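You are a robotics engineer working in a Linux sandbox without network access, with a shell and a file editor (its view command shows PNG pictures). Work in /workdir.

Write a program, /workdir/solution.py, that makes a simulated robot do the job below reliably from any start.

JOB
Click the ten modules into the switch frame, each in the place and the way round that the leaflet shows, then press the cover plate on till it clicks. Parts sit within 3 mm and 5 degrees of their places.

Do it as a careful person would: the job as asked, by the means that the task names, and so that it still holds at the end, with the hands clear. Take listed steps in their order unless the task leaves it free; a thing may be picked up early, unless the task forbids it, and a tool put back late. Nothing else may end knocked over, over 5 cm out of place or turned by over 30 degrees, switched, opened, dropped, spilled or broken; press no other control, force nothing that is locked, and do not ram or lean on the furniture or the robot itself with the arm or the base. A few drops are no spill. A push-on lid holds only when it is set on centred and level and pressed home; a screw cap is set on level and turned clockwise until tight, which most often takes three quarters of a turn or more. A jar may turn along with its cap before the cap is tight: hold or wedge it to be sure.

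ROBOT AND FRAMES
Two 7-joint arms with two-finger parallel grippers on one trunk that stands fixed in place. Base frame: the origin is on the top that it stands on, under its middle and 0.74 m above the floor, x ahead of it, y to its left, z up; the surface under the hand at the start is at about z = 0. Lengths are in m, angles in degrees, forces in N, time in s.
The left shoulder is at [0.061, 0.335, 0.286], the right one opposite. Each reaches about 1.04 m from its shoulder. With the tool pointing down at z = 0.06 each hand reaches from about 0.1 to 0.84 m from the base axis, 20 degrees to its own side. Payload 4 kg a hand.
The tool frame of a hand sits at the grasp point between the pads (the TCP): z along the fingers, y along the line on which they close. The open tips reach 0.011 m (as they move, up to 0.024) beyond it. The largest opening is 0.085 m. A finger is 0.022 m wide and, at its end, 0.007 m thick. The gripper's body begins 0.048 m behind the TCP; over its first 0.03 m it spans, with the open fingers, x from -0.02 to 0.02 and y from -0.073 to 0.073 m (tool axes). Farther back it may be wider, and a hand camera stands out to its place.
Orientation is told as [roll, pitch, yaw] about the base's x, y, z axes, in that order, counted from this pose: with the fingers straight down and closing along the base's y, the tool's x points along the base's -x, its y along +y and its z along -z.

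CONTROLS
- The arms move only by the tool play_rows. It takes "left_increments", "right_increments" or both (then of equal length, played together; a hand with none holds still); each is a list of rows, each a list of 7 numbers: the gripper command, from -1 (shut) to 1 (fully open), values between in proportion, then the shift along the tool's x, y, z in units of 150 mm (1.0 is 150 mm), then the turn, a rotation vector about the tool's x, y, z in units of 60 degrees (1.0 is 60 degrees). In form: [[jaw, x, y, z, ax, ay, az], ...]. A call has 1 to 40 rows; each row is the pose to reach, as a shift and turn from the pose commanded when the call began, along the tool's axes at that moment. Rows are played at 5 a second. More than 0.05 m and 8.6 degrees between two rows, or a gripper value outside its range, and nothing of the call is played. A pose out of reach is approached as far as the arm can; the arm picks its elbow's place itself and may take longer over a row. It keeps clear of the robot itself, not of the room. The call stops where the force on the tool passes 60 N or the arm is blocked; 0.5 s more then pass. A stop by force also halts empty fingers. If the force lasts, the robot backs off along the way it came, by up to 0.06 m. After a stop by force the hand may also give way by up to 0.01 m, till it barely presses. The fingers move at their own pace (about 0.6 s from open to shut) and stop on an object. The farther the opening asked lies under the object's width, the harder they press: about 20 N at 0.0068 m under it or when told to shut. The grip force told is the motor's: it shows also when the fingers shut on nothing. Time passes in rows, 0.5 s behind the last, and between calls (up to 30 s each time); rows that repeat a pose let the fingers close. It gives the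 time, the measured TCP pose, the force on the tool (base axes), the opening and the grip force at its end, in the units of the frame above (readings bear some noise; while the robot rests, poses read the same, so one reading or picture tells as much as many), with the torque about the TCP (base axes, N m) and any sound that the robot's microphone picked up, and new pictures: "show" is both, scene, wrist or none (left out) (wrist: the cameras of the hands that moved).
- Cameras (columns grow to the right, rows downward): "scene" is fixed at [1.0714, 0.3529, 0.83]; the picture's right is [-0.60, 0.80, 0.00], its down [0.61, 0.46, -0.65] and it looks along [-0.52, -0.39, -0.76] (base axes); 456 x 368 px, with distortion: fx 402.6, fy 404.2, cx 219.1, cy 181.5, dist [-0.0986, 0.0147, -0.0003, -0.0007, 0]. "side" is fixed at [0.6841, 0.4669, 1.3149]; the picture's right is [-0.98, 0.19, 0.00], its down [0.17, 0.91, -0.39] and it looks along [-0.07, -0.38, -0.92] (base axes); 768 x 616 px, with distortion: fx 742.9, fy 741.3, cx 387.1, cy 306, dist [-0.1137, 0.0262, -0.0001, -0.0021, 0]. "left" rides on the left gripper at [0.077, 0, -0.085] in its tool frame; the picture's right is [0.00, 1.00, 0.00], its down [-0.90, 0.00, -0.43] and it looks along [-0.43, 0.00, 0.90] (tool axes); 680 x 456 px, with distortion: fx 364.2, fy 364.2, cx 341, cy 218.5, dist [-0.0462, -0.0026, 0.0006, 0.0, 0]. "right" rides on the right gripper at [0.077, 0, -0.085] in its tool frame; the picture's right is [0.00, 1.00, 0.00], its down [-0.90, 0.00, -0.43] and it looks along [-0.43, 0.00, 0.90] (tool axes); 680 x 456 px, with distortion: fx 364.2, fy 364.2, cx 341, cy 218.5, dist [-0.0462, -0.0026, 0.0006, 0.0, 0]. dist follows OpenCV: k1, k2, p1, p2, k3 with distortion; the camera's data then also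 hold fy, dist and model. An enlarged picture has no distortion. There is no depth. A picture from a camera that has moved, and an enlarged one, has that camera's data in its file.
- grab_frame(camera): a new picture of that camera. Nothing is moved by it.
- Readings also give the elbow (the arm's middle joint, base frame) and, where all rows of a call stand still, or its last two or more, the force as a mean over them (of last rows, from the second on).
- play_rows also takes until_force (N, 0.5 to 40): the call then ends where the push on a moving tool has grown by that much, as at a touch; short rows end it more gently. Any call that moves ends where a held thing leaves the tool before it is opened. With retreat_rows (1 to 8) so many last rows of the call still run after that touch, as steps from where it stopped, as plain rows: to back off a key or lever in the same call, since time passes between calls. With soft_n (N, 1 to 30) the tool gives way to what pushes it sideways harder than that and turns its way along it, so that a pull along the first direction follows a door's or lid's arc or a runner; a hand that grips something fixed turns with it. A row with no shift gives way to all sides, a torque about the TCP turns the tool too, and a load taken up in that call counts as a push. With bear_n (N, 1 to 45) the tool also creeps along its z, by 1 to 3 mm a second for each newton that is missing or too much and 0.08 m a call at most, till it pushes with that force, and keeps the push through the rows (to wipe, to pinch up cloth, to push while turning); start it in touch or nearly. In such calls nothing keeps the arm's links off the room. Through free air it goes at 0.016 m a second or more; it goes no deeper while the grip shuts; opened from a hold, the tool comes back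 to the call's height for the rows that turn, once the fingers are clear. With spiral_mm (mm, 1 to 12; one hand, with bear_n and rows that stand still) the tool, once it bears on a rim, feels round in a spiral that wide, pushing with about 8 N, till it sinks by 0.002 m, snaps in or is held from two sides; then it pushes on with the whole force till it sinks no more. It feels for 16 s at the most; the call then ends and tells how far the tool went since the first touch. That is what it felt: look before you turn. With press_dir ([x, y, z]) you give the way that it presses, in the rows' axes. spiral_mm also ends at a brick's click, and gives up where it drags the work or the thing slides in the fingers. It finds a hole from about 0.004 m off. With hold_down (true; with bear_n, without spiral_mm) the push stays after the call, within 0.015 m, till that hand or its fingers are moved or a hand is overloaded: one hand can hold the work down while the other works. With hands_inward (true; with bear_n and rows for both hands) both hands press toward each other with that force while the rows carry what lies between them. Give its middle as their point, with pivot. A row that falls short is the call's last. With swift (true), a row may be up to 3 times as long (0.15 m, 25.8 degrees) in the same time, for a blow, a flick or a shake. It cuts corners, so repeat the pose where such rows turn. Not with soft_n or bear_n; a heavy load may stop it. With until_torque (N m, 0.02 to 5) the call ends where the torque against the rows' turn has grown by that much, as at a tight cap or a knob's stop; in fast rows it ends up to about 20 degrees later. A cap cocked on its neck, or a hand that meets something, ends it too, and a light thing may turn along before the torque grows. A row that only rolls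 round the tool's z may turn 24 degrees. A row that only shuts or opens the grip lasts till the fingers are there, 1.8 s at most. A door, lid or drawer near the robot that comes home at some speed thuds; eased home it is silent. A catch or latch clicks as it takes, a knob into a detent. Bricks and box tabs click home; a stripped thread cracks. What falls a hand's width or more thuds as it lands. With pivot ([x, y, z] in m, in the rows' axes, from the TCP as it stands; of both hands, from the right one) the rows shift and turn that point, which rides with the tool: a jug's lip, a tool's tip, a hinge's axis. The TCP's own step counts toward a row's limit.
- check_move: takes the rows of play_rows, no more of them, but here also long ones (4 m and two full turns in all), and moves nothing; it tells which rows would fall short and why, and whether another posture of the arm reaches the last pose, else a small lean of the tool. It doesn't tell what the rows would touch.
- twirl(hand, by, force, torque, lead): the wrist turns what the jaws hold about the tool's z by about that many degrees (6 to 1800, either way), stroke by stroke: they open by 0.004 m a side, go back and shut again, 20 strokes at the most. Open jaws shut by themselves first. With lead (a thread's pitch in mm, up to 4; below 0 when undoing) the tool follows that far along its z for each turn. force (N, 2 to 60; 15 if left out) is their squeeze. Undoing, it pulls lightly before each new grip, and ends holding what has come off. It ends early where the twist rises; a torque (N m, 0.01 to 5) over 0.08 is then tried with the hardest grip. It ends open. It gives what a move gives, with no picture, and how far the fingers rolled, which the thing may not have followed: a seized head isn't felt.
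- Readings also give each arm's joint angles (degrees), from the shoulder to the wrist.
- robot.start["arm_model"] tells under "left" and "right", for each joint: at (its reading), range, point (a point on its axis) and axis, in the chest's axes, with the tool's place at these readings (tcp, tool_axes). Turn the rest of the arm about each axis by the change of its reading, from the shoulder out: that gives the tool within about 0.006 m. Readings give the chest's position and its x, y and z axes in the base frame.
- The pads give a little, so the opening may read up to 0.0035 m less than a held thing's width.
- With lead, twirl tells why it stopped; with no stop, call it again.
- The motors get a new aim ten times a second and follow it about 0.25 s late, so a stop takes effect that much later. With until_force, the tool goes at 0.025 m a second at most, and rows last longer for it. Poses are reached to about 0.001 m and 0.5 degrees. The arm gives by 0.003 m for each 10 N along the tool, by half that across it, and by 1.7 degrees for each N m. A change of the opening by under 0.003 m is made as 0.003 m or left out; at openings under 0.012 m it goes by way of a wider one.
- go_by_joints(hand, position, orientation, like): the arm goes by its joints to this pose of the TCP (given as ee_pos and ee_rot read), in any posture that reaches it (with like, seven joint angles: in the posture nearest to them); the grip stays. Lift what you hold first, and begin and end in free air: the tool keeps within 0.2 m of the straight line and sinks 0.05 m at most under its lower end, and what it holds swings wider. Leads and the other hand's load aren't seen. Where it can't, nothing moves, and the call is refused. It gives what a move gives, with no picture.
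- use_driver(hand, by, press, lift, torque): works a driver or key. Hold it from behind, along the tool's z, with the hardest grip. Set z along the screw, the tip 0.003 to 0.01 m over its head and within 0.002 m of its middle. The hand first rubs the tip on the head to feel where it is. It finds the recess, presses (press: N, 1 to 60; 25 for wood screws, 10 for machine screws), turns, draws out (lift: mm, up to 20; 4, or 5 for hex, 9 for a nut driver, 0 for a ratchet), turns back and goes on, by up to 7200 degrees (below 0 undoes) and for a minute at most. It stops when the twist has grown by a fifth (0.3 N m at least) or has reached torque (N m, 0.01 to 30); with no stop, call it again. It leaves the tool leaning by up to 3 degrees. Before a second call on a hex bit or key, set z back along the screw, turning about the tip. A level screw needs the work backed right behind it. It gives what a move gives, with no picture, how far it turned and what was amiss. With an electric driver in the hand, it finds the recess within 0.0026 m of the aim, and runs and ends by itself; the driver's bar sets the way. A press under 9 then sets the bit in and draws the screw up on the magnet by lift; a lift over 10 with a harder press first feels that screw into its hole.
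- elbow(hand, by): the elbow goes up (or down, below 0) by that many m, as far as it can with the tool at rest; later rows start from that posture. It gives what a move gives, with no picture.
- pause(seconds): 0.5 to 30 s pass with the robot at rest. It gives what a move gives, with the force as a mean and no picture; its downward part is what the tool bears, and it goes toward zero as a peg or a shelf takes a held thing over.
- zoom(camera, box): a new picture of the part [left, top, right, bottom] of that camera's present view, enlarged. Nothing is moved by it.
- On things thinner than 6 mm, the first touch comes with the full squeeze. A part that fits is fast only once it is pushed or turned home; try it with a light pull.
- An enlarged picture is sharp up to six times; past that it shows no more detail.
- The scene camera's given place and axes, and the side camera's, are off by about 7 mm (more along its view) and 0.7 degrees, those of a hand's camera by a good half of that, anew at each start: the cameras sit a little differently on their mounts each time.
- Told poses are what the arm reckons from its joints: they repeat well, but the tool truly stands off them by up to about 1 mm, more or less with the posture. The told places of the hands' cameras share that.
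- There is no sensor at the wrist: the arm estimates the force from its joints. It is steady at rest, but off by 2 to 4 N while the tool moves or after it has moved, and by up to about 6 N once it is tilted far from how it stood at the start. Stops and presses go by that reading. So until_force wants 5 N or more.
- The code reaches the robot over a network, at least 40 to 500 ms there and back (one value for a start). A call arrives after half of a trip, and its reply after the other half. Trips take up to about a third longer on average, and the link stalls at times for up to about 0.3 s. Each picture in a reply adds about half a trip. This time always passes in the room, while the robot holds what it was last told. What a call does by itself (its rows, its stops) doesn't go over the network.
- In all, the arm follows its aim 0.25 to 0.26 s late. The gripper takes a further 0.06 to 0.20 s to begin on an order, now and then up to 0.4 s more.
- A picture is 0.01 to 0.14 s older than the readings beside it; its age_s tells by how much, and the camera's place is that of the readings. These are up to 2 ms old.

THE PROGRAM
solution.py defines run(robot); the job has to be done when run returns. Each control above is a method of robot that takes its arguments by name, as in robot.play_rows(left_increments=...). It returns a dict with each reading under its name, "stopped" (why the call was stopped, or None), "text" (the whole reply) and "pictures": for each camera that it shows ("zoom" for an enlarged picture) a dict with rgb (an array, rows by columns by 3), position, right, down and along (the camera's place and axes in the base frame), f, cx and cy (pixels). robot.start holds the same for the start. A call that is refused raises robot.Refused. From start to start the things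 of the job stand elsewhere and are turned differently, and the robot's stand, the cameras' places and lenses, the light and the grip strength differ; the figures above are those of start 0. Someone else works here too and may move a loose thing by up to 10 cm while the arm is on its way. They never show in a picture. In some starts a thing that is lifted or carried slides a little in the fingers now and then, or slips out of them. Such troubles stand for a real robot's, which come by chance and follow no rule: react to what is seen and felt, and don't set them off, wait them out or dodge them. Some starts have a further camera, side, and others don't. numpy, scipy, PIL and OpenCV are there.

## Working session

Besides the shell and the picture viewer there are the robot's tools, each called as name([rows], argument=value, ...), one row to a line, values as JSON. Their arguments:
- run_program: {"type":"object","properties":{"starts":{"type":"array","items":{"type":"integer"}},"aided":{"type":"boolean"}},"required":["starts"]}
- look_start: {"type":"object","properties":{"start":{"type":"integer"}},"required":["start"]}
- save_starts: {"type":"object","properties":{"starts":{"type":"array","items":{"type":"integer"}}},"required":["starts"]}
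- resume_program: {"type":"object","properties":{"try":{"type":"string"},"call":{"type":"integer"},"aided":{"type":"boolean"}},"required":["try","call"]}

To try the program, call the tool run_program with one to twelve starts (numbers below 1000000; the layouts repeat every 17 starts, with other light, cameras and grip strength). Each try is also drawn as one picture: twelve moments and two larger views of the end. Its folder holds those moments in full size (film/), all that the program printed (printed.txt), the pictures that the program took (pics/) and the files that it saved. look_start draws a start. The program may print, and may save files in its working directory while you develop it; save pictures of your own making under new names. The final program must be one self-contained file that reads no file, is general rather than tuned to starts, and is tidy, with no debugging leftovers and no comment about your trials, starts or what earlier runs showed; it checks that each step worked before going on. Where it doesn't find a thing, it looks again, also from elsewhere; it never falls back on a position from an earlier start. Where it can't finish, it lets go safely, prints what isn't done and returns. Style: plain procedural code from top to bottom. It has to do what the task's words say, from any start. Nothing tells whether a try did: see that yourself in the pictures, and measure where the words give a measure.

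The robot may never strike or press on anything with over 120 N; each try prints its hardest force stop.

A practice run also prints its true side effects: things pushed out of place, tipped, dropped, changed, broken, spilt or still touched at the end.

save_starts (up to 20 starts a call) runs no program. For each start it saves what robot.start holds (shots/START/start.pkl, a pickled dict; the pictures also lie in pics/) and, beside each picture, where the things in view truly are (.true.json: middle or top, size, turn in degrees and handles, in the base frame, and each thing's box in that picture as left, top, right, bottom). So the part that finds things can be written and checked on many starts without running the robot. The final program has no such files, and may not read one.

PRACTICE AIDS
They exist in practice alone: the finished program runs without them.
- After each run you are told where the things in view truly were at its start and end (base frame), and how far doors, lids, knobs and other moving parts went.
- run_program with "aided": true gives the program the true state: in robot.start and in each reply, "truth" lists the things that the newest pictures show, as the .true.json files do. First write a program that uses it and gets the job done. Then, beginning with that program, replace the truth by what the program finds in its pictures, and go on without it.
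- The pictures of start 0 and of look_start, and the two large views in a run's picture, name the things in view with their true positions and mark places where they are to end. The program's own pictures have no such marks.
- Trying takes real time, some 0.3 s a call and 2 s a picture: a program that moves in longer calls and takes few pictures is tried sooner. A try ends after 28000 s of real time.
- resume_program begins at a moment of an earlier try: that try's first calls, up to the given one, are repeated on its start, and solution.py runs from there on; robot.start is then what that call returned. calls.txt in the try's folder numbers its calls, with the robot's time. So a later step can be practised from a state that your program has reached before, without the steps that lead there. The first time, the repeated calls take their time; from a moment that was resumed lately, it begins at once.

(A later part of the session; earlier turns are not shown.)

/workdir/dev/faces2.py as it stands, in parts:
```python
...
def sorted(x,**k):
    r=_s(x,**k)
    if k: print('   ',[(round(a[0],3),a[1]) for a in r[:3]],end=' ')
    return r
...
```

```bash
cd /workdir && ls runs/033_start850012/pics | wc -l; ls runs/033_start850012/pics | head -150 | tr '\n' ' '; ls dev; sed -n 1560,2147p solution.py
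```

```text
288
000_left.json 000_left.png 000_right.json 000_right.png 000_scene.json 000_scene.png 000_side.json 000_side.png 005_left.json 005_left.png 008_zoom.json 008_zoom.png 010_zoom.json 010_zoom.png 013_zoom.json 013_zoom.png 016_zoom.json 016_zoom.png 019_zoom.json 019_zoom.png 023_zoom.json 023_zoom.png 026_zoom.json 026_zoom.png 028_zoom.json 028_zoom.png 031_zoom.json 031_zoom.png 033_zoom.json 033_zoom.png 036_right.json 036_right.png 039_zoom.json 039_zoom.png 041_zoom.json 041_zoom.png 044_zoom.json 044_zoom.png 046_zoom.json 046_zoom.png 049_zoom.json 049_zoom.png 051_zoom.json 051_zoom.png 054_zoom.json 054_zoom.png 056_zoom.json 056_zoom.png 059_zoom.json 059_zoom.png 063_left.json 063_left.png 066_right.json 066_right.png 069_zoom.json 069_zoom.png 071_zoom.json 071_zoom.png 073_zoom.json 073_zoom.png 076_zoom.json 076_zoom.png 079_zoom.json 079_zoom.png 089_zoom.json 089_zoom.png 090_zoom.json 090_zoom.png 094_zoom.json 094_zoom.png 095_zoom.json 095_zoom.png 098_zoom.json 098_zoom.png 099_zoom.json 099_zoom.png 108_zoom.json 108_zoom.png 112_zoom.json 112_zoom.png 119_zoom.json 119_zoom.png 127_zoom.json 127_zoom.png 130_zoom.json 130_zoom.png 138_zoom.json 138_zoom.png 146_zoom.json 146_zoom.png 150_zoom.json 150_zoom.png 162_zoom.json 162_zoom.png 163_zoom.json 163_zoom.png 168_zoom.json 168_zoom.png 169_zoom.json 169_zoom.png 171_zoom.json 171_zoom.png 172_zoom.json 172_zoom.png 184_zoom.json 184_zoom.png 194_zoom.json 194_zoom.png 199_zoom.json 199_zoom.png 203_zoom.json 203_zoom.png 214_zoom.json 214_zoom.png 215_zoom.json 215_zoom.png 223_zoom.json 223_zoom.png 224_zoom.json 224_zoom.png 226_zoom.json 226_zoom.png 227_zoom.json 227_zoom.png 238_zoom.json 238_zoom.png 248_zoom.json 248_zoom.png 253_zoom.json 253_zoom.png 257_zoom.json 257_zoom.png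 268_zoom.json 268_zoom.png 269_zoom.json 269_zoom.png 276_zoom.json 276_zoom.png 277_zoom.json 277_zoom.png 279_zoom.json 279_zoom.png 280_zoom.json 280_zoom.png 289_zoom.json 289_zoom.png 296_zoom.json 296_zoom.png 302_zoom.json 302_zoom.png aid.py
build.py
cal1.py
cal2.py
caltest.py
cases.py
col.py
collect.py
dragtest.py
drop.py
ed.py
faces.py
faces2.py
faces3.py
faces4.py
framecases.py
frametest.py
ft2.py
helds.py
heldset.py
hl.py
kin0.py
leaf.py
log.py
mont.py
names.py
prof.py
reach.py
rect.py
refs.py
replay.py
res.py
rp.py
s1.py
s2.py
s3.py
st.py
t1.py
t2.py
t_map.py
tr.py
x1.py
x2.py
x3.py
x4.py
x5.py
x6.py
xkin.py
xlib.py
            break
    return found if quality > 1.2 else None


def measure_load():
    """Finds how the load sits in the fingers. Returns whether that is clear."""
    follow_load()
    load = world.load
    view = close_view(load.hand, middle_of(load.part), load.part.shape.radius + 0.015)
    found = pose_in_fingers(view, load.part.shape, tool(load.hand), load.held)
    if found is not None:
        load.part.pose, load.held = found, np.linalg.inv(tool(load.hand)) @ found
    return found is not None


def let_go(hand, spare):
    """Opens the fingers by this much."""
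    world.load = None
    slide(hand, gap=min(opening(hand) + spare, FULL_OPENING), rest=0)


def set_down(target, posture):
    """Carries the load to its target pose on the bench and leaves it there."""
    load = world.load
    carry(target, posture)
    measure_load()
    T = target @ np.linalg.inv(load.held)
    slide(load.hand, shifted(T, 0.045 * Z), rest=1)
    height = lower(load.hand, shifted(T, -MM * Z), force=8)
    follow_load()
    if height > 8 * MM:
        world.bare &= ~cells_near(target[:3, 3], 0.04)
        raise Setback("the place for the part is taken")
    load.part.pose = shifted(target, (tool(load.hand) - T)[:3, 3] * [1, 1, 0])
    load.part.way = way_of(target)
    let_go(load.hand, 0.015)
    slide(load.hand, backed_off(tool(load.hand)), step=0.012, rest=1)


def tips_on(point, axes):
    """The tool pose with these axes that sets the lowest edge of the shut fingertips on the point."""
    low_side = -np.sign(axes[2, 0].round(2)) * axes[:, 0]
    return pose(point - axes[:, 2] * tip_depth(0) - low_side * [5 * MM, 5 * MM, PAD_HALF_WIDTH], axes)


def way_to_room(module):
    """The point on top of a module that no grip can take, and the shift that brings it toward more room."""
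    points = apply(module.pose, module.shape.corners)
    top = np.append(middle_of(module)[:2], points[:, 2].max())
    things = stacked(furniture() + room_blocks()[1:] + all_part_blocks(module) + world.clutter)
    balls = point_balls(points)
    choices = []
    for direction in range(0, 360, 30):
        for length in range(10, 70, 10):
            shift = turn(Z, direction) @ X * length * MM
            if clearance(placed(pose(shift), balls), things) < min(clearance(balls, things), 0) - 2 * MM:
                break
            room = min(clearance(point_balls([top + shift + 0.015 * Z]), things), 0.06) + length * MM / 5
            reach = min(np.linalg.norm((top + shift - arm.shoulder)[:2]) for arm in world.arms.values())
            choices.append((max(reach, 0.8) - room + world.random.uniform(0, 0.01 * failures(module)), shift))
    return top, cheapest(choices, "the module is wedged in")[1]


def plan_drag(part, top, shift):
    """The hand that can draw the part along, its pose on the part, and its posture before."""
    choices = []
    for hand in HANDS:
        blocks = obstacles(hand, part)
        for yaw, tilt in grid(range(0, 360, 20), range(-60, 61, 15)):
            T = tips_on(top, turn(Z, yaw) @ turn(Y, tilt) @ DOWN)
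            if clearance(placed(np.array([T, shifted(T, shift), backed_off(T)]), hand_balls(0)), blocks).min() > 2 * MM:
                posture, cost = reach_cost(hand, T, backed_off(T), blocks, joints(hand))
                choices.append((cost + abs(tilt) / 15, hand, T, posture))
    return cheapest(choices, "no hand can get at the part")[1:]


def drag(part, top, shift):
    """Sets the shut fingertips on this point of the part, and draws it along by the shift."""
    hand, T, posture = plan_drag(part, top, shift)
    take_turn(hand)
    slide(hand, gap=0, rest=0)
    travel(hand, backed_off(T), posture)
    forget(part)
    slide(hand, backed_off(T, 0.02), rest=1)
    if lower(hand, backed_off(T, -4 * MM), force=6) < 0.01:
        bear_down(hand, 7, T=shifted(tool(hand), shift), step=0.003)
    slide(hand, backed_off(tool(hand)), step=0.012, rest=1)


def move_module(module):
    """Sets the module down at a free place, upright if that can be done in one go. If no hold serves, drags it."""
    plan = plan_move(module) if failures(module) % 7 < 6 else None
    if plan is None:
        world.troubles.append(middle_of(module))
        return drag(module, *way_to_room(module))
    pick, target, posture = plan
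    if way_of(target) == module.way:
        world.troubles.append(middle_of(module))
    pick_up(module, pick)
    set_down(target, posture)


def put_back():
    """Sets the load down at a free place, upright if it can be."""
    load = world.load
    rise(load.hand, max(0.1 - middle_of(load.part)[2], 0))
    measure_load()
    pick = SimpleNamespace(hand=load.hand, pose=np.linalg.inv(load.held), width=opening(load.hand),
                           posture=joints(load.hand), blocks=obstacles(load.hand, load.part))
    for way in WAYS:
        cost, target, posture = set_down_choice(load.part, pick, way)
        if cost < np.inf:
            return set_down(target, posture)
    raise Setback("there is no place for the part")


# ---------------------------------------------------------------- putting the modules into the frame

HOVER = FLANGE_LOW + 0.016  # this far above its seat a module clears its neighbours


def seat(frame, slot):
    """The pose of a part that is home in this slot; the cover's slot is the front."""
    if slot == "front":
        return frame @ pose(COVER_THICKNESS * Z)
    return frame @ pose(np.array([SLOT_X[slot[1]], ROW_Y[slot[0]], 0]) * MM - FLANGE_LOW * Z)


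def kind_for(slot):
    return LEAFLET_ROWS[slot[0]][slot[1]]


def open_slots():
    return [slot for slot in SLOTS if all(module.slot != slot for module in world.modules)]


def plan_fit(module, slot):
    """The pick and the posture over the slot for an upright module, or None. The pads stay above the flange's foot."""
    all_grips = list(grips(module, holds(module)[0], range(-24, 25, 8), module.pose[2, 3] + FLANGE_LOW + 1.5 * MM))
    choices = []
    for pick in pick_choices(module, all_grips):
        T = seat(world.frame, slot) @ pick.pose
        posture, cost = reach_cost(pick.hand, T, shifted(T, STAND_OFF * Z), pick.blocks, pick.posture, least_bend=30)
        if cost < np.inf and clearance(placed(T, body_balls(pick.gap)), pick.blocks) > 0.008:
            choices.append((pick.cost + cost + abs(pick.tilt) / 8, pick, posture))
    return min(choices, key=first)[1:] if choices else None


def frame_as_seen(hand):
    """The frame's pose in a picture taken from where the hand is, so that the errors of the arm cancel out."""
    view = close_view(hand, world.frame[:3, 3], 0.13)
    shape = frame_shape([module.slot for module in world.modules])
    loose = [each for part in parts() if part.slot not in SLOTS for each in solid_blocks(part)]
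    screens, freedom = stacked(grown(loose, MM) + leaflet_blocks()), leeway((2, 2, 1.5), (0.4, 0.4, 0.5))
    fits = [fit([view], shape, world.frame @ pose(shift), freedom, (2, 1.5, 1, 0.7, 0.4), screens)
            for shift in shift_grid(4.1 * MM, 2 * MM)]
    frame, match = max(fits, key=lambda each: clarity([each[1]]) - 10 * apart(each[0], world.frame)[0])
    return frame if support(match) > 0.6 and match.visible.sum() > 30 else world.frame


def enter_slot(slot):
    """Lowers the load into the slot, as far as it goes without force. After a miss it feels for the slot."""
    load = world.load
    for attempt in range(3):
        slide_exactly(load.hand, shifted(seat(world.frame, slot), HOVER * Z) @ np.linalg.inv(load.held))
        planned = load.held
        if not measure_load() or apart(load.held, planned)[1] > 12 or apart(load.held, planned)[0] > 8 * MM:
            raise Setback("the module has slid in the fingers")
        T = seat(frame_as_seen(load.hand), slot) @ np.linalg.inv(load.held)
        slide_exactly(load.hand, shifted(T, HOVER * Z))
        if lower(load.hand, shifted(T, 1.5 * MM * Z)) > 8 * MM and attempt > 0:
            bear_down(load.hand, 10, spiral_mm=5)
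        follow_load()
        height = tool(load.hand)[2, 3] - T[2, 3]
        if height < 9 * MM:
            return
        rise(load.hand, HOVER - height)
    raise Setback("the module does not enter its slot")


def fit_module(module, slot, pick, posture):
    pick_up(module, pick)
    carry(seat(world.frame, slot), posture)
    clicks = world.clicks
    enter_slot(slot)
    let_go(pick.hand, 0.008)
    module.slot, module.pose, module.clicked = slot, seat(world.frame, slot), world.clicks > clicks
    rise(pick.hand, STAND_OFF)
    check_seat(pick.hand, module)


def check_seat(hand, part):
    """Makes sure by a look that the part lies in its slot, the right way round, and returns its seat as seen."""
    target = seat(frame_as_seen(hand), part.slot)
    view = close_view(hand, middle_of(part), part.shape.radius + 0.02)
    T, match = fit([view], part.shape, shifted(target, 2 * MM * Z), leeway((1, 1, 2), (1, 1, 1)),
                   screens=screens_for(part))
    right = support(match) > 0.6
    if part is not world.cover:
        kind, T = read_face(view, make_part(part.shape, T)) or (None, T)
        right = right if kind is None else kind == part.kind
    if not right or apart(T, target)[0] > 5.5 * MM or apart(T, target)[1] > 3:
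        forget(part)
        raise Setback(f"the {part.kind} does not lie in its place")
    return target


def plan_press(point):
    """The hand, its pose with the shut fingertips on this point of the frame's front, and its posture before."""
    choices = []
    for hand in HANDS:
        blocks = obstacles(hand)
        for yaw, tilt in grid((0, 180), range(-24, 25, 8)):
            T = tips_on(point, world.frame[:3, :3] @ turn(Z, yaw) @ turn(Y, tilt) @ DOWN)
            posture, cost = reach_cost(hand, T, shifted(T, STAND_OFF * Z), blocks, joints(hand), least_bend=35)
            if clearance(placed(T, body_balls(0)), blocks) > 0.008:
                choices.append((cost + abs(tilt) / 8 + 2 * (hand in world.parked), hand, T, posture))
    return cheapest(choices, "no hand can press there")[1:]


def click_in(part):
    """Presses on the middle of the part with shut fingers, harder and harder, until it clicks."""
    top = 0 if part is world.cover else KNOBS.get(part.kind, (0, 0, 31))[2] * MM
    hand, T, posture = plan_press(apply(part.pose, top * Z))
    take_turn(hand)
    travel(hand, shifted(T, STAND_OFF * Z), posture)
    T = shifted(T, (check_seat(hand, part) - part.pose)[:3, 3])
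    slide(hand, shifted(T, 0.015 * Z), gap=0)
    clicks = world.clicks
    if lower(hand, shifted(T, -2 * MM * Z)) < 10 * MM:
        for force in (25, 35, 45):
            if world.clicks == clicks:
                bear_down(hand, force, rest=9)
        part.full_presses += 1
    part.clicked = world.clicks > clicks or part.full_presses > 2
    rise(hand, STAND_OFF + T[2, 3] - tool(hand)[2, 3])


def work_on(module, slots):
    """Takes the module one step further: upright, known, into one of these slots."""
    if module.way != "upright" or not lies_flat(module):
        move_module(module)
    elif module.kind is None:
        identify(module)
    else:
        slot = next(slot for slot in slots if kind_for(slot) == module.kind)
        plan = plan_fit(module, slot)
        if plan:
            fit_module(module, slot, *plan)
        else:
            move_module(module)


# ---------------------------------------------------------------- looking for parts, wherever they have got to

def views_round(points, radius):
    """For each of these places, which lie close together, enlarged pictures from three sides."""
    views, sides = [], []
    for _ in range(3):
        hand = bring_camera(np.mean(points, 0), 0.2 + radius, leans=(13, 25, 38), wish=lambda along: (
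            10 * abs(along[2] + 0.9) + sum(15 * max(0.7 - np.linalg.norm(along - side), 0) for side in sides)))
        views.append([close_view(hand, point, radius) for point in points])
        sides.append(eye(views[-1][0])[:3, 2])
    return list(zip(*views))


def edge_score(views, shape, T, screens):
    """The share of the shape's visible edges that these pictures show."""
    return clarity([match_edges(view, shape, T, 0.7 * MM, screens) for view in views])


def find_cover(views):
    """Looks closely at the cover if these views show it. It may lie askew on something."""
    guess = rough_cover(views)
    if guess is None:
        return
    hand = bring_camera(guess[:3, 3], 0.33, leans=(13, 25, 38, 50))
    T = find_flat_part(close_view(hand, guess[:3, 3], 0.14), COVER, guess, 0.7)
    if T is None:
        views = views_round([guess[:3, 3]], 0.16)[0]
        slants = range(-24, 25, 8)
        guesses = [(COVER, levelled(guess, height * MM) @ pose(axes=turn(Z, yaw) @ turn(X, roll) @ turn(Y, pitch)))
                   for height, yaw, roll, pitch in grid(range(8, 81, 12), range(-9, 10, 3), slants, slants)]
        poses = [fit(views, COVER, T, leeway((5, 5, 10), (6, 6, 4)), reaches=(7, 5, 4, 3, 2, 1.2, 0.7))[0]
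                 for _, T in search(views, guesses, shift_grid(0.05, 3 * MM), 3 * MM)[:20]]
        score, T = max(((edge_score(views, COVER, T, screens_for()), T) for T in poses), key=first)
        if score < 0.7:
            return
    world.cover = make_part(COVER, T if apart(T, world.frame)[1] < 90 else T @ HALF_TURN)
    if not world.battens:
        world.battens = [block(levelled(T, 0), (-0.054, -0.087, 0), (0.054, 0.087, BATTEN_HEIGHT - 2 * MM))]
    note_seat(world.cover, ["front"])


def note_seat(part, slots):
    """Notes it if the part has fallen right into one of these slots."""
    flips = (pose(), HALF_TURN) if part.kind in ("blank", "cover") else [pose()]
    for slot, flip in product(slots, flips):
        distance, angle = apart(part.pose @ flip, seat(world.frame, slot))
        if distance < 5.5 * MM and angle < 3:
            part.slot, part.pose = slot, seat(world.frame, slot)


def edge_worth(view):
    """How much an edge at each pixel tells of an unknown thing: less where a known thing has one."""
    worth = np.ones(view.open.shape, np.float32)
    frame = frame_shape([module.slot for module in world.modules])
    for shape, T, part in [(frame, world.frame, None)] + [(part.shape, part.pose, part) for part in parts()]:
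        match = match_edges(view, shape, T, MM, screens_for(part))
        ends = project(view, apply(T, shape.points[:, None] + np.array([[-3], [3]]) * MM * shape.tangents[:, None]))
        lines = list(ends[match.visible].round().astype(np.int32))
        cv2.polylines(worth, lines, False, 0.4, int(2.4 * MM * match.scale) + 1)
    return worth


def room_round(shape, T):
    """How far a module at T is from all that is known, or (below zero) how deep it is in it."""
    bars = [block(world.frame, ring(-12, *bar)[2], ring(0, *bar)[0]) for bar in FRAME_BARS]
    blocks = room_blocks()[:1] + leaflet_blocks() + bars + [board_block()]
    blocks += [each for part in parts() for each in solid_blocks(part)]
    points = apply(T, np.vstack([shape.corners, shape.points, shape.middle]))
    return clearance(point_balls(points), stacked(blocks))


def slot_guesses(point):
    """Poses of a module that has fallen straight or cocked into an open slot near the point."""
    seats = [seat(world.frame, slot) for slot in open_slots()]
    ways = [pose(2 * MM * Z)] + [pose(0.035 * Z, turn(axis, 25)) @ pose(-0.023 * Z) for axis in (X, -X, Y, -Y)]
    return [T @ way for T, way in product(seats, ways) if np.linalg.norm((T[:3, 3] - point)[:2]) < 0.04]


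def stray_near(views, shape, point):
    """How clearly the views show a module of this shape lying anyhow near the point, and its pose."""
    attitudes = [turn(Z, yaw) @ turn(X, tilt) @ turn(Z, spin)
                 for tilt, yaw in grid(range(0, 181, 15), range(0, 360, 15))
                 for spin in np.linspace(0, 180, 1 + int(11.5 * np.sin(np.radians(tilt))), endpoint=False)]
    guesses = search(views, [(shape, pose(point - axes @ shape.middle, axes)) for axes in attitudes],
                     shift_grid(0.026, 2 * MM, np.arange(-0.044, 0.04, 0.003)), 1.8 * MM, edge_worth)
    poses, screens, best = [T for _, T in guesses[:40]] + slot_guesses(point), screens_for(), []
    for _ in range(4):
        poses = [fit(views, shape, T, leeway((3, 3, 3), (8, 8, 8)), (3, 2, 1.4, 1, 0.6), screens)[0] for T in poses]
        best += [(edge_score(views, shape, T, screens), T) for T in poses if -3 * MM < room_round(shape, T) < 0.02]
        best = sorted((each for each in best if each[0] > 0.6), key=first)[-3:]
        poses = [nudged(T @ pose(shape.middle), world.random.normal(0, [2 * MM] * 3 + [0.2] * 3)) @ pose(-shape.middle)
                 for _, T in best * 5]
    return best[-1] if best else (0, None)


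def note_stray(shape, T, view):
    module = make_part(shape, T)
    note_module(module)
    if module.way == "upright":
        module.kind, module.pose = read_face(view, module) or (None, T)
        note_seat(module, [slot for slot in open_slots() if kind_for(slot) == module.kind])


def find_strays(focus):
    """Looks for the missing modules on and beside all that stands on the bench, first near the focus.

    A doubtful find counts only when there is no better one anywhere.
    """
    foot = block(world.leaflet, (-LEAFLET_WIDTH / 2, -0.01, 0), (LEAFLET_WIDTH / 2, -0.01, 0))
    things = [board_block(), foot] + world.battens + world.clutter + (solid_blocks(world.cover) if world.cover else [])
    lattice = np.s_[world.random.integers(12)::12, world.random.integers(12)::12]
    points = sorted(cells_at(0.055)[lattice][(cells_in(things, 0.035) & work_area())[lattice]],
                    key=lambda point: np.linalg.norm(point - focus))
    doubtful = []
    while points and missing_shapes():
        near = [point for point in points if np.linalg.norm(point - points[0]) < 0.07]
        points = [point for point in points if np.linalg.norm(point - near[0]) >= 0.07]
        try:
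            sights = views_round(near, 0.072)
        except Setback:
            continue
        for point, views in zip(near, sights):
            for shape in missing_shapes():
                score, T = stray_near(views, shape, point)
                if score > 0.82:
                    note_stray(shape, T, views[0])
                elif score > 0.76:
                    doubtful.append((score, shape, T, views[0]))
    for shape in missing_shapes():
        finds = [find for find in doubtful if find[1] is shape]
        if finds:
            note_stray(*max(finds, key=first)[1:])


def find_parts(focus):
    """Surveys the bench, first round the focus, until the cover and all ten modules are known."""
    examined = []
    for views, seen in survey(focus):
        correct_leaflet(views)
        bare = bench_map(views, 0.012)[0]
        world.bare = np.where(seen, bare, world.bare)
        world.modules = [module for module in world.modules
                         if not (lies_flat(module) and (seen & bare)[cells_near(middle_of(module), 2 * CELL)].all())]
        try:
            if world.cover is None:
                find_cover(views)
            find_modules(views, seen, examined)
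        except Setback:
            continue
        if world.cover and not missing_shapes():
            return
    find_strays(focus)


# ---------------------------------------------------------------- putting the cover on

COVER_RELEASE = 4 * MM  # how far the fingers open to let the cover go


def release_pose(target, held):
    """The tool pose over the cover's target at which the fingers, in its windows, just clear the modules."""
    T, blocks = target @ np.linalg.inv(held), stacked(all_part_blocks(spare=world.cover))
    poses = np.array([shifted(T, lift * MM * Z) for lift in range(10, 40)])
    rooms = [clearance(placed(poses, hand_balls(COVER_BAR + spare)), blocks) for spare in (0, COVER_RELEASE)]
    return poses[np.argmax(np.min(rooms, 0) > MM)]


def plan_cover(cover):
    """How to take the cover by its middle bar to the frame: the pick, its target and the posture, or None."""
    choices = []
    for hold in holds(cover):
        underside = apply(cover.pose, hold[1])[2] - COVER_THICKNESS / 2
        all_grips = list(grips(cover, hold, range(-55, 56, 5), max(underside + 0.7 * MM, 2 * MM)))
        for pick, flip in product(pick_choices(cover, all_grips), (pose(), HALF_TURN)):
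            target = seat(world.frame, "front") @ flip
            T = release_pose(target, np.linalg.inv(pick.pose))
            before = shifted(target, STAND_OFF * Z) @ pick.pose
            posture, cost = reach_cost(pick.hand, T, before, pick.blocks, pick.posture)
            drop = (T - target @ pick.pose)[2, 3]
            sight = (T @ world.cameras[pick.hand].mount)[:3, 2]
            cost += (pick.tilt / 22) ** 2 + 6 * sight[2] + drop / (4 * MM) + abs(hold[1][0]) / 0.015
            cost += 20 * (flip is HALF_TURN)
            if cost < np.inf:
                choices.append((pick.cost + cost, pick, target, posture))
    return min(choices, key=first)[1:] if choices else None


def fit_cover(cover, pick, target, posture):
    """Holds the cover just over the modules, lines it up and lets it down round them."""
    hand = pick.hand
    pick_up(cover, pick)
    carry(target, posture)
    for height in (0.03, 0.012):
        if not measure_load():
            raise Setback("the cover has slid in the fingers")
        slide_exactly(hand, shifted(release_pose(target, world.load.held), height * Z))
    measure_load()
    T = release_pose(target, world.load.held)
    slide_exactly(hand, frame_as_seen(hand) @ np.linalg.inv(world.frame) @ T, step=0.005)
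    follow_load()
    let_go(hand, COVER_RELEASE)
    cover.slot, cover.pose = "front", seat(world.frame, "front")
    rise(hand, STAND_OFF)
    check_seat(hand, cover)


def work_on_cover(cover):
    """Puts the cover on. If no grip can take it, as when it lies askew on the modules, draws it toward its seat."""
    plan = plan_cover(cover)
    if plan:
        fit_cover(cover, *plan)
    else:
        shift = (world.frame - cover.pose)[:3, 3] * [1, 1, 0]
        drag(cover, cover.pose[:3, 3], shift / max(np.linalg.norm(shift) / 0.03, 1))


# ---------------------------------------------------------------- the job

PATIENCE = 90  # steps that may pass between two clicks; a search of the whole bench counts for ten more


def set_up(robot):
    """Fills the world from the robot's start, and returns the start's pictures as views."""
    start = robot.start
    vars(world).update(
        robot=robot, now=dict(start), random=np.random.default_rng(1), parked=set(), cameras={}, mount_errors={},
        arms={hand: read_arm(start["arm_model"][hand], start["chest position"]) for hand in HANDS},
        gaps=dict.fromkeys(HANDS, FULL_OPENING), wood={}, wood_counts={}, wood_colours={}, clicks=0, load=None,
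        parking={}, bare=np.zeros(CELLS.shape[:2], bool), lost_at=None, leaflet=None, wall=None, bench=None, frame=None,
        cover=None, battens=[], modules=[], clutter=[], troubles=[], patience=PATIENCE)
    views = [make_view(camera, picture) for camera, picture in start["pictures"].items()]
    for view in views:
        learn_wood(view)
        if view.camera in HANDS:
            world.cameras[view.camera] = SimpleNamespace(mount=np.linalg.inv(tool(view.camera)) @ view.told,
                                                         f=view.f, centre=view.centre, size=view.open.shape[::-1])
    return views


def look_round(views):
    """Finds the leaflet and the wall, if need be in further views with the hands turned where they are."""
    for yaw in (40, -80, 40):
        try:
            return find_leaflet(views)
        except Setback:
            for hand in HANDS:
                slide(hand, nudged(tool(hand), np.array([0, 0, 0.02, 0, 0, np.radians(yaw)])))
                views.append(wide_view(hand))
    return find_leaflet(views)


def recover():
    """After a setback: empties the working hand and draws it back into free air."""
    hand = working_hand()
    for _ in range(3):
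        try:
            if world.load:
                follow_load()
                put_back()
            elif clearance(placed(tool(hand), hand_balls(opening(hand))), obstacles(hand)) < 0.015:
                rise(hand, STAND_OFF)
            return
        except Setback:
            continue
    if world.load:
        lower(hand, shifted(tool(hand), -middle_of(world.load.part)[2] * Z), force=8)
        forget(world.load.part)
        let_go(hand, 0.008)
        rise(hand, STAND_OFF)


def next_step():
    """One step of the job: the top row, the bottom row, then the cover, each part clicked home before the next.

    Strays are taken down first, as they may be in the way.
    """
    slots = [slot for slot in open_slots() if slot[0] == open_slots()[0][0]]
    wanted = [None, *map(kind_for, slots)] if slots else ["cover"]
    unclicked = [part for part in parts() if part.slot and not part.clicked]
    loose = [part for part in parts() if part.slot is None and part.kind in wanted]
    candidates = list(filter(is_stray, parts())) + (unclicked or loose)
    if world.lost_at is not None:
        focus, world.lost_at = world.lost_at, None
        find_parts(focus)
    elif not candidates:
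        world.patience -= 10
        world.modules = [module for module in world.modules if module.slot]
        find_parts(world.frame[:3, 3])
    else:
        place = tool(working_hand())[:3, 3]
        part = min(candidates, key=lambda each: (failures(each) - 3 * is_stray(each) - 0.5 * (each.way == "upright")
                                                 - 0.3 * each.double + np.linalg.norm(middle_of(each) - place)))
        place = middle_of(part)
        try:
            if part.slot:
                click_in(part)
            elif part is world.cover:
                work_on_cover(part)
            else:
                work_on(part, slots)
        except Setback:
            world.troubles.append(place)
            if part.slot is None and troubles_at(place) % 5 == 0:
                forget(part)
            raise


def still_to_do():
    done = [part.slot for part in parts() if part.clicked]
    return ([f"the {kind_for(slot)} in row {slot[0] + 1}, place {slot[1] + 1}" for slot in SLOTS if slot not in done]
            + ["the cover plate"] * ("front" not in done))


def assemble():
    """Takes step after step until all is clicked in, or until too many steps in a row have brought nothing."""
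    while still_to_do() and world.patience > 0:
        count = len(still_to_do())
        try:
            next_step()
        except Setback:
            recover()
        world.patience = PATIENCE if len(still_to_do()) < count else world.patience - 1


def run(robot):
    try:
        look_round(set_up(robot))
        world.parking = {hand: parking_posture(hand) for hand in HANDS}
        find_frame()
        assemble()
        park(working_hand())
    except Setback as setback:
        print(f"Stopped: {setback}.")
    if still_to_do():
        print("Not clicked in:", "; ".join(still_to_do()))
```

```bash
cd /workdir && python3 - <<'E'
import glob,cv2,numpy as np
fs=sorted(glob.glob('runs/033_start850012/pics/*_zoom.png'))
fs=[f for f in fs if int(f.split('/')[-1][:3])>=300]
print(len(fs))
tiles=[]
for f in fs:
    im=cv2.resize(cv2.imread(f),(160,160),interpolation=cv2.INTER_AREA)
    cv2.putText(im,f.split('/')[-1][:3],(2,14),0,0.5,(0,255,255),1)
    tiles.append(im)
while len(tiles)%10: tiles.append(np.zeros_like(tiles[0]))
cv2.imwrite('/tmp/m850012.png',np.vstack([np.hstack(tiles[i:i+10]) for i in range(0,len(tiles),10)]))
E
```

```text
69
```

View /tmp/m850012.png

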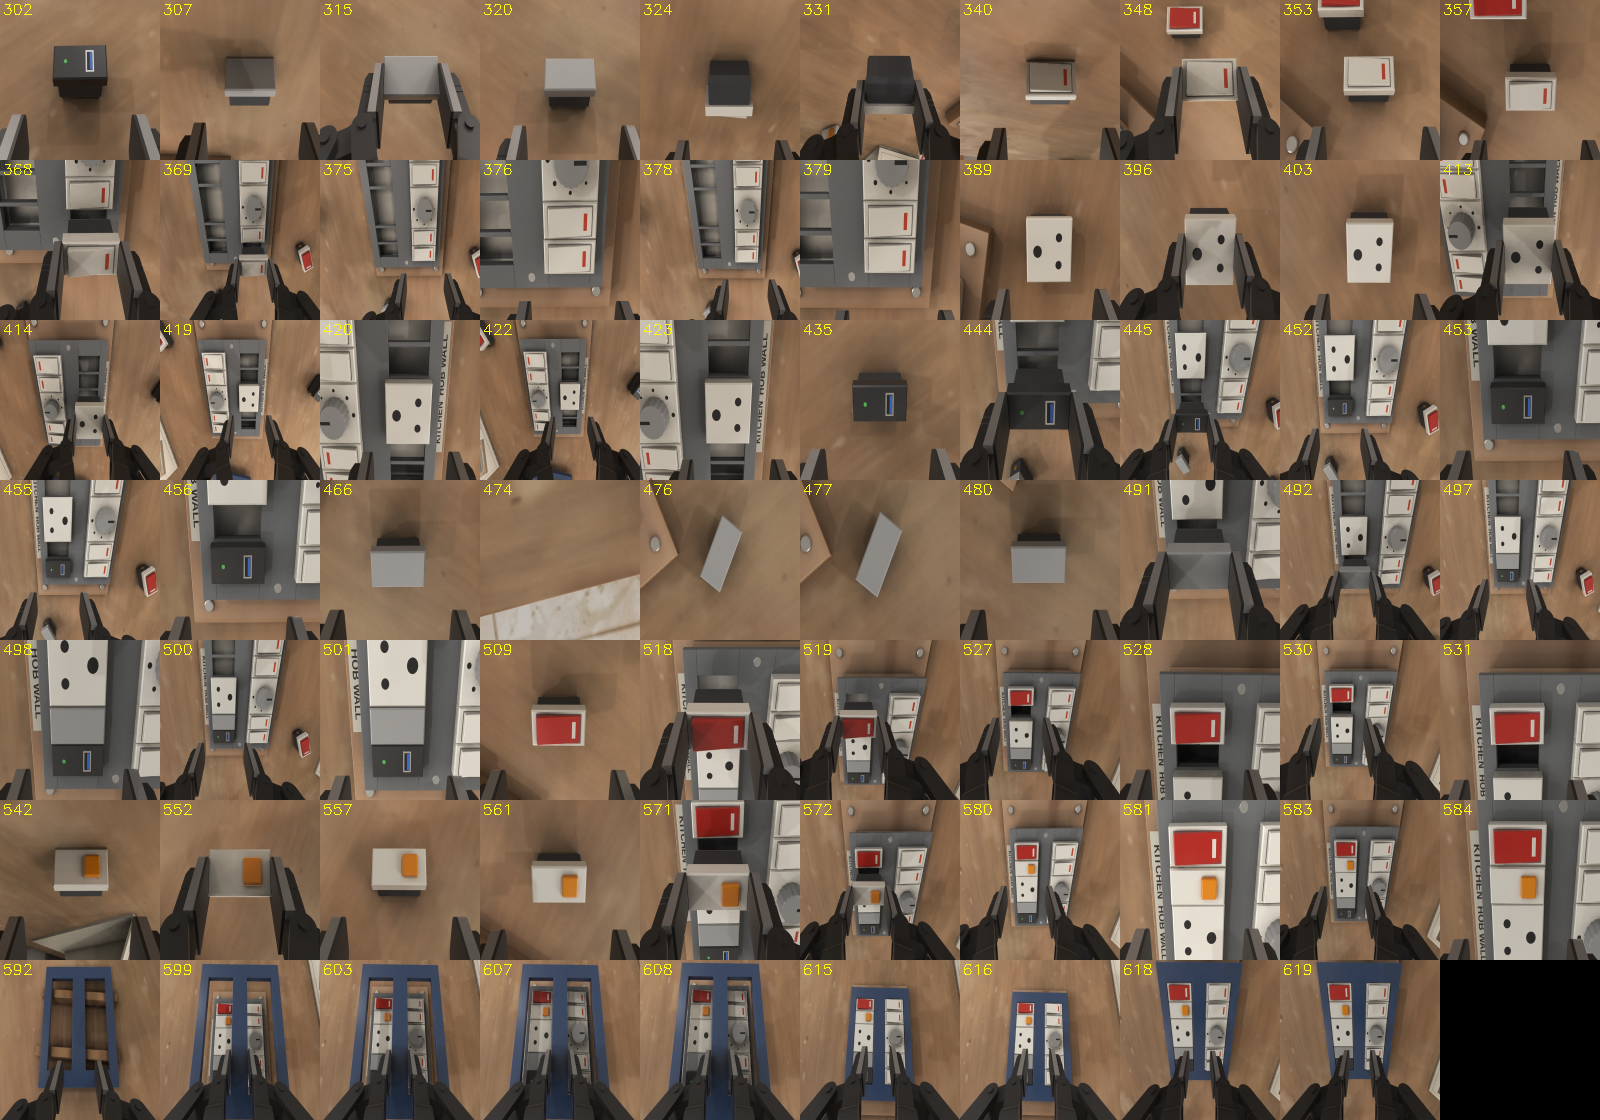

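```bash
cd /workdir && for d in runs/033_*; do echo "$d: $(grep grab_frame $d/calls.txt | awk '{printf "%s(%ds) ", $1, $2}')"; done; sed -n 425,445p runs/033_start850012/calls.txt; grep -n -B14 -A14 "not between" runs/032_start170005/log.txt | cut -c1-220; cat dev/log.py
```

```text
runs/033_start510003: 3(11s) 26(87s) 45(132s) 51(151s) 55(161s) 61(175s) 
runs/033_start510007: 3(10s) 26(80s) 51(126s) 276(530s) 311(595s) 318(611s) 320(615s) 325(629s) 328(634s) 330(636s) 335(649s) 638(1112s) 
runs/033_start510010: 3(11s) 26(93s) 43(136s) 49(153s) 51(159s) 
runs/033_start510011: 3(14s) 26(96s) 55(167s) 57(171s) 62(189s) 76(211s) 490(1033s) 
runs/033_start510014: 5(16s) 28(82s) 51(129s) 53(132s) 65(160s) 107(236s) 
runs/033_start510015: 3(11s) 26(86s) 46(128s) 51(138s) 
runs/033_start850000: 3(12s) 26(74s) 52(124s) 
runs/033_start850002: 3(9s) 26(87s) 46(134s) 50(152s) 54(159s) 
runs/033_start850005: 3(11s) 26(84s) 47(134s) 49(138s) 
runs/033_start850008: 3(10s) 26(84s) 50(139s) 194(401s) 198(409s) 
runs/033_start850012: 4(11s) 27(83s) 48(125s) 51(130s) 426(782s) 
runs/033_start850013: 3(10s) 26(85s) 52(138s) 54(143s) 
425 782.5 s go_by_joints
426 782.6 s grab_frame
427 787.5 s go_by_joints
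428 787.6 s zoom
429 790.9 s go_by_joints
430 791.1 s zoom
431 791.7 s zoom
432 792.8 s play_rows
433 797.0 s go_by_joints
434 797.1 s zoom
435 798.4 s play_rows
436 800.8 s play_rows
437 802.5 s play_rows
438 804.1 s play_rows
439 806.6 s go_by_joints
440 809.1 s go_by_joints
441 810.5 s play_rows
442 811.7 s play_rows
443 812.9 s play_rows
444 813.0 s zoom
445 813.3 s zoom
469-[452 865s]  slide {'bear_n': 25, 'rest': 9} False z 81.8 F [-8.7, -5.7, 25.3] gap 0.0
470-[453 867s] play_rows None ['heard: snap']
471-[453 867s]  slide {'bear_n': 35, 'rest': 9} False z 80.7 F [-13.5, -9.9, 35.1] gap 0.0
472-[454 869s]  slide {'step': 0.012, 'rest': 1} [  0.1   0.1 -24.4] z 117.2 F [-0.3, -0.4, 0.6] gap 0.0
473-[455 871s]  slide {'step': 0.012, 'rest': 1} [ 0.2 -0.3 -0.1] z 141.5 F [-1.8, 0.3, 0.2] gap 0.0
474-[455 871s] CLICK socket (1, 2) True 1
475-[455 871s] plan_fit blank/upright (472.5 188.6 0.7 | -120.5 0.0) (1, 3) ('right tilt 0 w 44.6 gap 59.6 cost 1.9', array([ 39.,  56.,   6.,  48.,  -5.,  76., -34.]))
476-[456 872s]  slide {'gap': 0.0596, 'rest': 0} False z 141.5 F [-1.8, 0.3, 0.2] gap 0.0605
477-[457 880s]  travel right (472.5 188.6 106.1 | 59.5 0.0) q [53. 59.  6. 47. -5. 74. 10.] dq 0.5
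478-[458 880s] again blank/upright (472.0 189.2 1.2 | -120.6 0.0) judged [(1.0, 0.8), (1.0, 0.8)]
479-[459 881s]  slide {'rest': 1} [ 0.6 -0.  -0. ] z 81.5 F [-2.0, -1.3, 0.0] gap 0.0599
480-[460 883s]  slide {'step': 0.005, 'until_force': 10} [ 0.   0.2 -0.2] z 46.3 F [-2.4, -0.7, 1.1] gap 0.0599
481-[461 885s]  slide {'gap': 0, 'rest': 0} False z 46.5 F [-2.3, -0.9, 0.8] gap 0.0
482-[462 886s]  slide {'gap': 0.0596, 'rest': 0} False z 46.5 F [-2.4, -0.9, 0.9] gap 0.0596
483:[462 886s] next_step SETBACK the part is not between the fingers
484-[462 886s] recovered None
485-[463 889s]  travel right (463.7 142.8 345.6 | 80.0 18.5) q [ 48.  32.   8.  58. -16.  75.  40.] dq 0.8
486-[465 892s]  travel right (270.0 -330.0 375.8 | 35.3 0.0) q [-13. -15.  -9. 106.  -2.  89.  40.] dq 1.3
487-[466 895s]  travel left (383.7 431.6 306.8 | -80.1 18.6) q [-14.  10.  22.  99. -21.  81. 122.] dq 2.2
488-[467 895s] module near [0.392 0.386] None judged [(0.72, 0.25), (0.49, 0.34), (0.52, 0.3)]
489-[468 898s]  travel left (555.8 251.7 306.8 | -100.1 18.6) q [  3.  29.   9.  71. -22.  86. 108.] dq 1.4
490-[469 898s] module near [0.548 0.206] None/upright (545.7 204.1 0.2 | 63.7 0.0) judged [(1.0, 0.8), (0.84, 0.58), (0.83, 0.55)]
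491-[469 898s] PARTS 10 True [(array([ 0.158, -0.38 ]), array([0.036, 0.034])), (array([0.54 , 0.386]), array([0.018, 0.144])), (array([0.392, 0.386]), array([0.01 , 0.044]))]
492-[470 898s] again blank/upright (545.6 204.0 0.7 | 63.7 0.0) judged [(1.0, 0.8), (1.0, 0.8)]
493-[470 898s] plan_fit blank/upright (545.6 204.0 0.7 | 63.7 0.0) (1, 3) ('left tilt 0 w 44.6 gap 59.6 cost 0.8', array([ 31.,  47.,   7.,  68.,  -5.,  65., -24.]))
494-[471 900s]  slide {'gap': 0.0596, 'rest': 0} False z 306.5 F [-2.4, 0.1, 0.1] gap 0.0596
495-[472 902s]  travel left (545.6 204.0 106.0 | -116.3 0.0) q [ 19.  38.   8.  92.  -6.  50. 107.] dq 1.4
496-[473 902s] again blank/upright (545.8 203.9 1.1 | 63.7 0.0) judged [(0.92, 0.79), (0.92, 0.79)]
497-[474 904s]  slide {'rest': 1} [ 0.6  0.1 -0.5] z 80.9 F [-1.4, 0.2, -0.8] gap 0.0596
import pickle, time as _time, functools, traceback, sys, glob
DEV = SimpleNamespace(n=0, out=open('/dev/null', 'wb') if __name__ != 'replay' else None, k=0, dir='.', j=[], verbose=True, view=None, fit=None, face=None)
def _pack(r):
    r = dict(r); r['pictures'] = {c: dict(p, rgb=cv2.imencode('.png', p['rgb'], [cv2.IMWRITE_PNG_COMPRESSION, 1])[1]) for c, p in (r.get('pictures') or {}).items()}
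    return r
np.set_printoptions(legacy='1.25', suppress=True, linewidth=200)
DEV.log = open('log.txt', 'w') if DEV.out else sys.stdout
def L(*a): print('[%d %.0fs]' % (DEV.n, world.now['t']), *a, file=DEV.log, flush=True)
def P(T): return '(%.1f %.1f %.1f | %.1f %.1f)' % (*T[:3, 3] * 1e3, heading(T[:, 0]) if abs(T[2, 0]) < .7 else heading(T[:, 1]) - 90, np.degrees(np.arccos(np.clip(abs(T[2, 2]), 0, 1))))
def M(m): return '%s/%s%s %s' % (m.kind, m.way, '2' if m.double else '', P(m.pose))
_command = command
DEV.t0 = _time.time(); DEV.setbacks = 0; DEV.limit = 7000
def guard():
    if _time.time() - DEV.t0 > DEV.limit or DEV.setbacks > 40: raise RuntimeError('dev guard')
def command(name, **a):
    guard()
    try: r = _command(name, **a)
    except Setback as e:
        L('REFUSED', e)
        if DEV.out: pickle.dump((name, a, str(e)), DEV.out)
        raise
    DEV.n += 1
    extra = [l for l in r['text'].split('\n') if not l.startswith(('t:', 'left', 'right', 'chest'))]
    if name not in ('zoom', 'grab_frame') and (extra or r['stopped']): L(name, r['stopped'] and r['stopped'][:90], [e[:90] for e in extra if not e.startswith('stopped')])
    return r
def show(view, items, tag):
    im = np.uint8(np.clip(view.rgb[:, :, ::-1] * (110 / np.median(view.rgb.max(2))) ** .7, 0, 255)); im[view.open == 0] //= 2
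    for shape, T, m in items:
        px, _, vis = edge_pixels(view, shape, T)
        for k, u in enumerate(px):
            if (m.visible if m else vis)[k]: cv2.circle(im, u.round().astype(int).tolist(), 1, (0, 255, 0) if m is None or m.weights[k] > .25 else (0, 0, 255), -1)
    DEV.k += 1; cv2.imwrite('%s/v%03d_%d_%s.jpg' % (DEV.dir, DEV.n, DEV.k, tag), im, [cv2.IMWRITE_JPEG_QUALITY, 80])
def checkpoint(tag):
    w = {k: v for k, v in vars(world).items() if k != 'robot'}
    pickle.dump(w, open('%s/w%03d_%s.pk' % (DEV.dir, DEV.n, tag), 'wb'))
def wrap(name, after, always=False):
    f = globals()[name]
    def g(*a, **k):
        try: r = f(*a, **k)
        except Setback as e:
            if not getattr(e, 'told', 0): L(name, 'SETBACK', e); e.told = 1; DEV.setbacks += 1; guard()
            if always: after(None, *a, **k)
            raise
        after(r, *a, **k); return r
    globals()[name] = g
_cv = close_view
def close_view(*a): DEV.view = _cv(*a); return DEV.view
DEV.fits = []
def _fit(r, views, shape, *a, **k): DEV.fit = (shape, *r); DEV.fits = DEV.fits[-24:] + [DEV.fit]
wrap('fit', _fit)
def top(n=3): j = sorted(DEV.j, key=lambda x: -x[0] - x[1])[:n]; DEV.j = []; return j
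def _fm(r, view, point, *a, **k):
    L('module near', point[:2].round(3), r and M(r), 'judged', top()); show(view, [(r.shape, r.pose, None)] if r else [], 'mod')
wrap('judge', lambda r, *a: DEV.j.append(tuple(round(float(x), 2) for x in r)))
wrap('find_module', _fm)
def _ff(r, view, shape, *a):
    if r is not None: DEV.fit = (shape, r, match_edges(view, shape, r, .0005))
    L('flat', r is not None, P(DEV.fit[1]), round(support(DEV.fit[2]), 2)); show(view, [DEV.fit], 'flat')
wrap('find_flat_part', _ff)
wrap('calibrate', lambda r, h: L('cal', h, P(world.frame), (world.mount_errors[h][:3, 3] * 1e3).round(2), Rotation.from_matrix(world.mount_errors[h][:3, :3]).as_rotvec(degrees=True).round(2)))
wrap('wide_view', lambda r, h: show(r, [], 'wide'))
wrap('plan_way', lambda r, h, goal, *a, **k: len(r) > 2 and L(' vias', len(r) - 2))
wrap('travel', lambda r, h, T, q, *a, **k: L(' travel', h, P(T), 'q', q.round(), 'dq', np.abs(joints(h) - q).max().round(1)))
def _la(r, hand, m, *a):
    L('again', M(m), 'judged', top()); show(DEV.view, [(m.shape, m.pose, None)], 'again')
wrap('look_again', _la, True)
_ml = measure_load
def measure_load():
    ld = world.load; held = ld.held; DEV.j = []; r = _ml(); m = ld.part; view = DEV.view
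    d = ld.held @ np.linalg.inv(held); c = np.array([0, 0, .018]); match = match_edges(view, m.shape, m.pose, .0005)
    L('held: slip', ((apply(d, c) - c) * 1e3).round(1), Rotation.from_matrix(d[:3, :3]).as_rotvec(degrees=True).round(1), r, 'like %.2f sup %.2f' % (max(j[0] for j in DEV.j), support(match)), 'gap', opening(ld.hand), len(DEV.j)); DEV.j = []
    show(view, [(m.shape, m.pose, match)], 'held'); return r
def PK(p): return '%s tilt %d w %.1f gap %.1f cost %.1f' % (p.hand, p.tilt, p.width * 1e3, p.gap * 1e3, p.cost)
wrap('plan_move', lambda r, m: L('plan_move', M(m), r and (PK(r[0]), '->', way_of(r[1]), P(r[1]))))
wrap('plan_drag', lambda r, m, top, s: L('DRAG', M(m), r[0], P(r[1]), s.round(3)))
wrap('plan_fit', lambda r, m, s: L('plan_fit', M(m), s, r and (PK(r[0]), r[1].round())))
wrap('plan_cover', lambda r, c: L('plan_cover', M(world.cover), r and (PK(r[0]), (r[0].pose[:3, 3] * 1e3).round(1), r[2].round())))
wrap('plan_press', lambda r, p: L('plan_press', r[0], P(r[1]), r[2].round()))
def _sl(r, hand, T=None, *a, **k):
    k.pop('press_dir', 0)
    L(' slide', k, T is not None and ((tool(hand) - T)[:3, 3] * 1e3).round(1), 'z %.1f' % (tool(hand)[2, 3] * 1e3), 'F', r[hand + '_contact_force'], 'gap', opening(hand))
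wrap('slide', _sl)
def _fs(r, hand, *a):
    _, T, m = DEV.fit = max(DEV.fits[-25:], key=lambda f: f[1] is r); L('frame seen', r is not world.frame, ((T - world.frame)[:3, 3] * 1e3).round(1), '%.1f sup %.2f of %d' % (apart(T, world.frame)[1], support(m), m.visible.sum())); show(DEV.view, [DEV.fit], 'frame'); DEV.frame = r
wrap('frame_as_seen', _fs)
def _cs(r, hand, m):
    _, T, match = DEV.fit; t = seat(DEV.frame, m.slot); L('seat', m.kind, r is not None, ((T - t)[:3, 3] * 1e3).round(1), '%.1f sup %.2f of %d' % (apart(T, t)[1], support(match), match.visible.sum()), DEV.face); show(DEV.view, [DEV.fit], 'seat')
wrap('check_seat', _cs, True)
wrap('read_face', lambda r, *a: setattr(DEV, 'face', r and r[0]))
wrap('click_in', lambda r, m: L('CLICK', m.kind, m.slot, m.clicked, m.full_presses))
wrap('next_step', lambda r: checkpoint('step'))
wrap('recover', lambda r: (L('recovered', world.load and 'LOADED'), checkpoint('recovered')))
wrap('find_parts', lambda r, f, **k: L('PARTS', len(world.modules), world.cover is not None, [(T[:2, 3].round(3), h[:2].round(3)) for T, h in world.clutter]))
DEV.es = []
wrap('edge_score', lambda r, *a: DEV.es.append(round(float(r), 2)))
_sn = stray_near
def stray_near(views, shape, point):
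    guard(); DEV.es = []; t = _time.process_time(); checkpoint('tile') if getattr(DEV, 'tiled', 0) != DEV.n else 0; DEV.tiled = DEV.n
    res = _sn(views, shape, point); r = make_part(shape, res[1]) if res[0] > .76 else None
    L('stray', (point * 1e3).round().tolist(), MODULE.index(shape) if 0 else int(shape is MODULE[1]), r and M(r), max(DEV.es, default=0), '%.1fs' % (_time.process_time() - t))
    if r:
        for v in views: show(v, [(r.shape, r.pose, match_edges(v, r.shape, r.pose, .0005, screens_for()))], 'stray')
    return res
wrap('find_cover', lambda r, v: world.cover and L('cover', M(world.cover)))
wrap('note_seat', lambda r, m, s: L('note_seat', M(m), m.slot))
def resume(robot, path):
    begin(robot); vars(world).update(pickle.load(open(glob.glob('/workdir/runs/' + path + '*')[0], 'rb'))); world.robot = robot; world.now.update(robot.start)
    vars(world).setdefault('troubles', [])
    for p in parts(): p.shape = COVER if p.kind == 'cover' else MODULE[p.double]
def begin(robot):
    if DEV.out: pickle.dump(('start', {}, _pack(robot.start)), DEV.out)
_run = run
def run(robot):
    begin(robot)
    try: _run(robot)
    except Exception as e: L('CRASH', traceback.format_exc()); print('CRASH', repr(e)[:100])
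    L('END', len(still_to_do()), 'wall %.0f cpu %.0f' % (_time.time() - DEV.t0, _time.process_time()))
```

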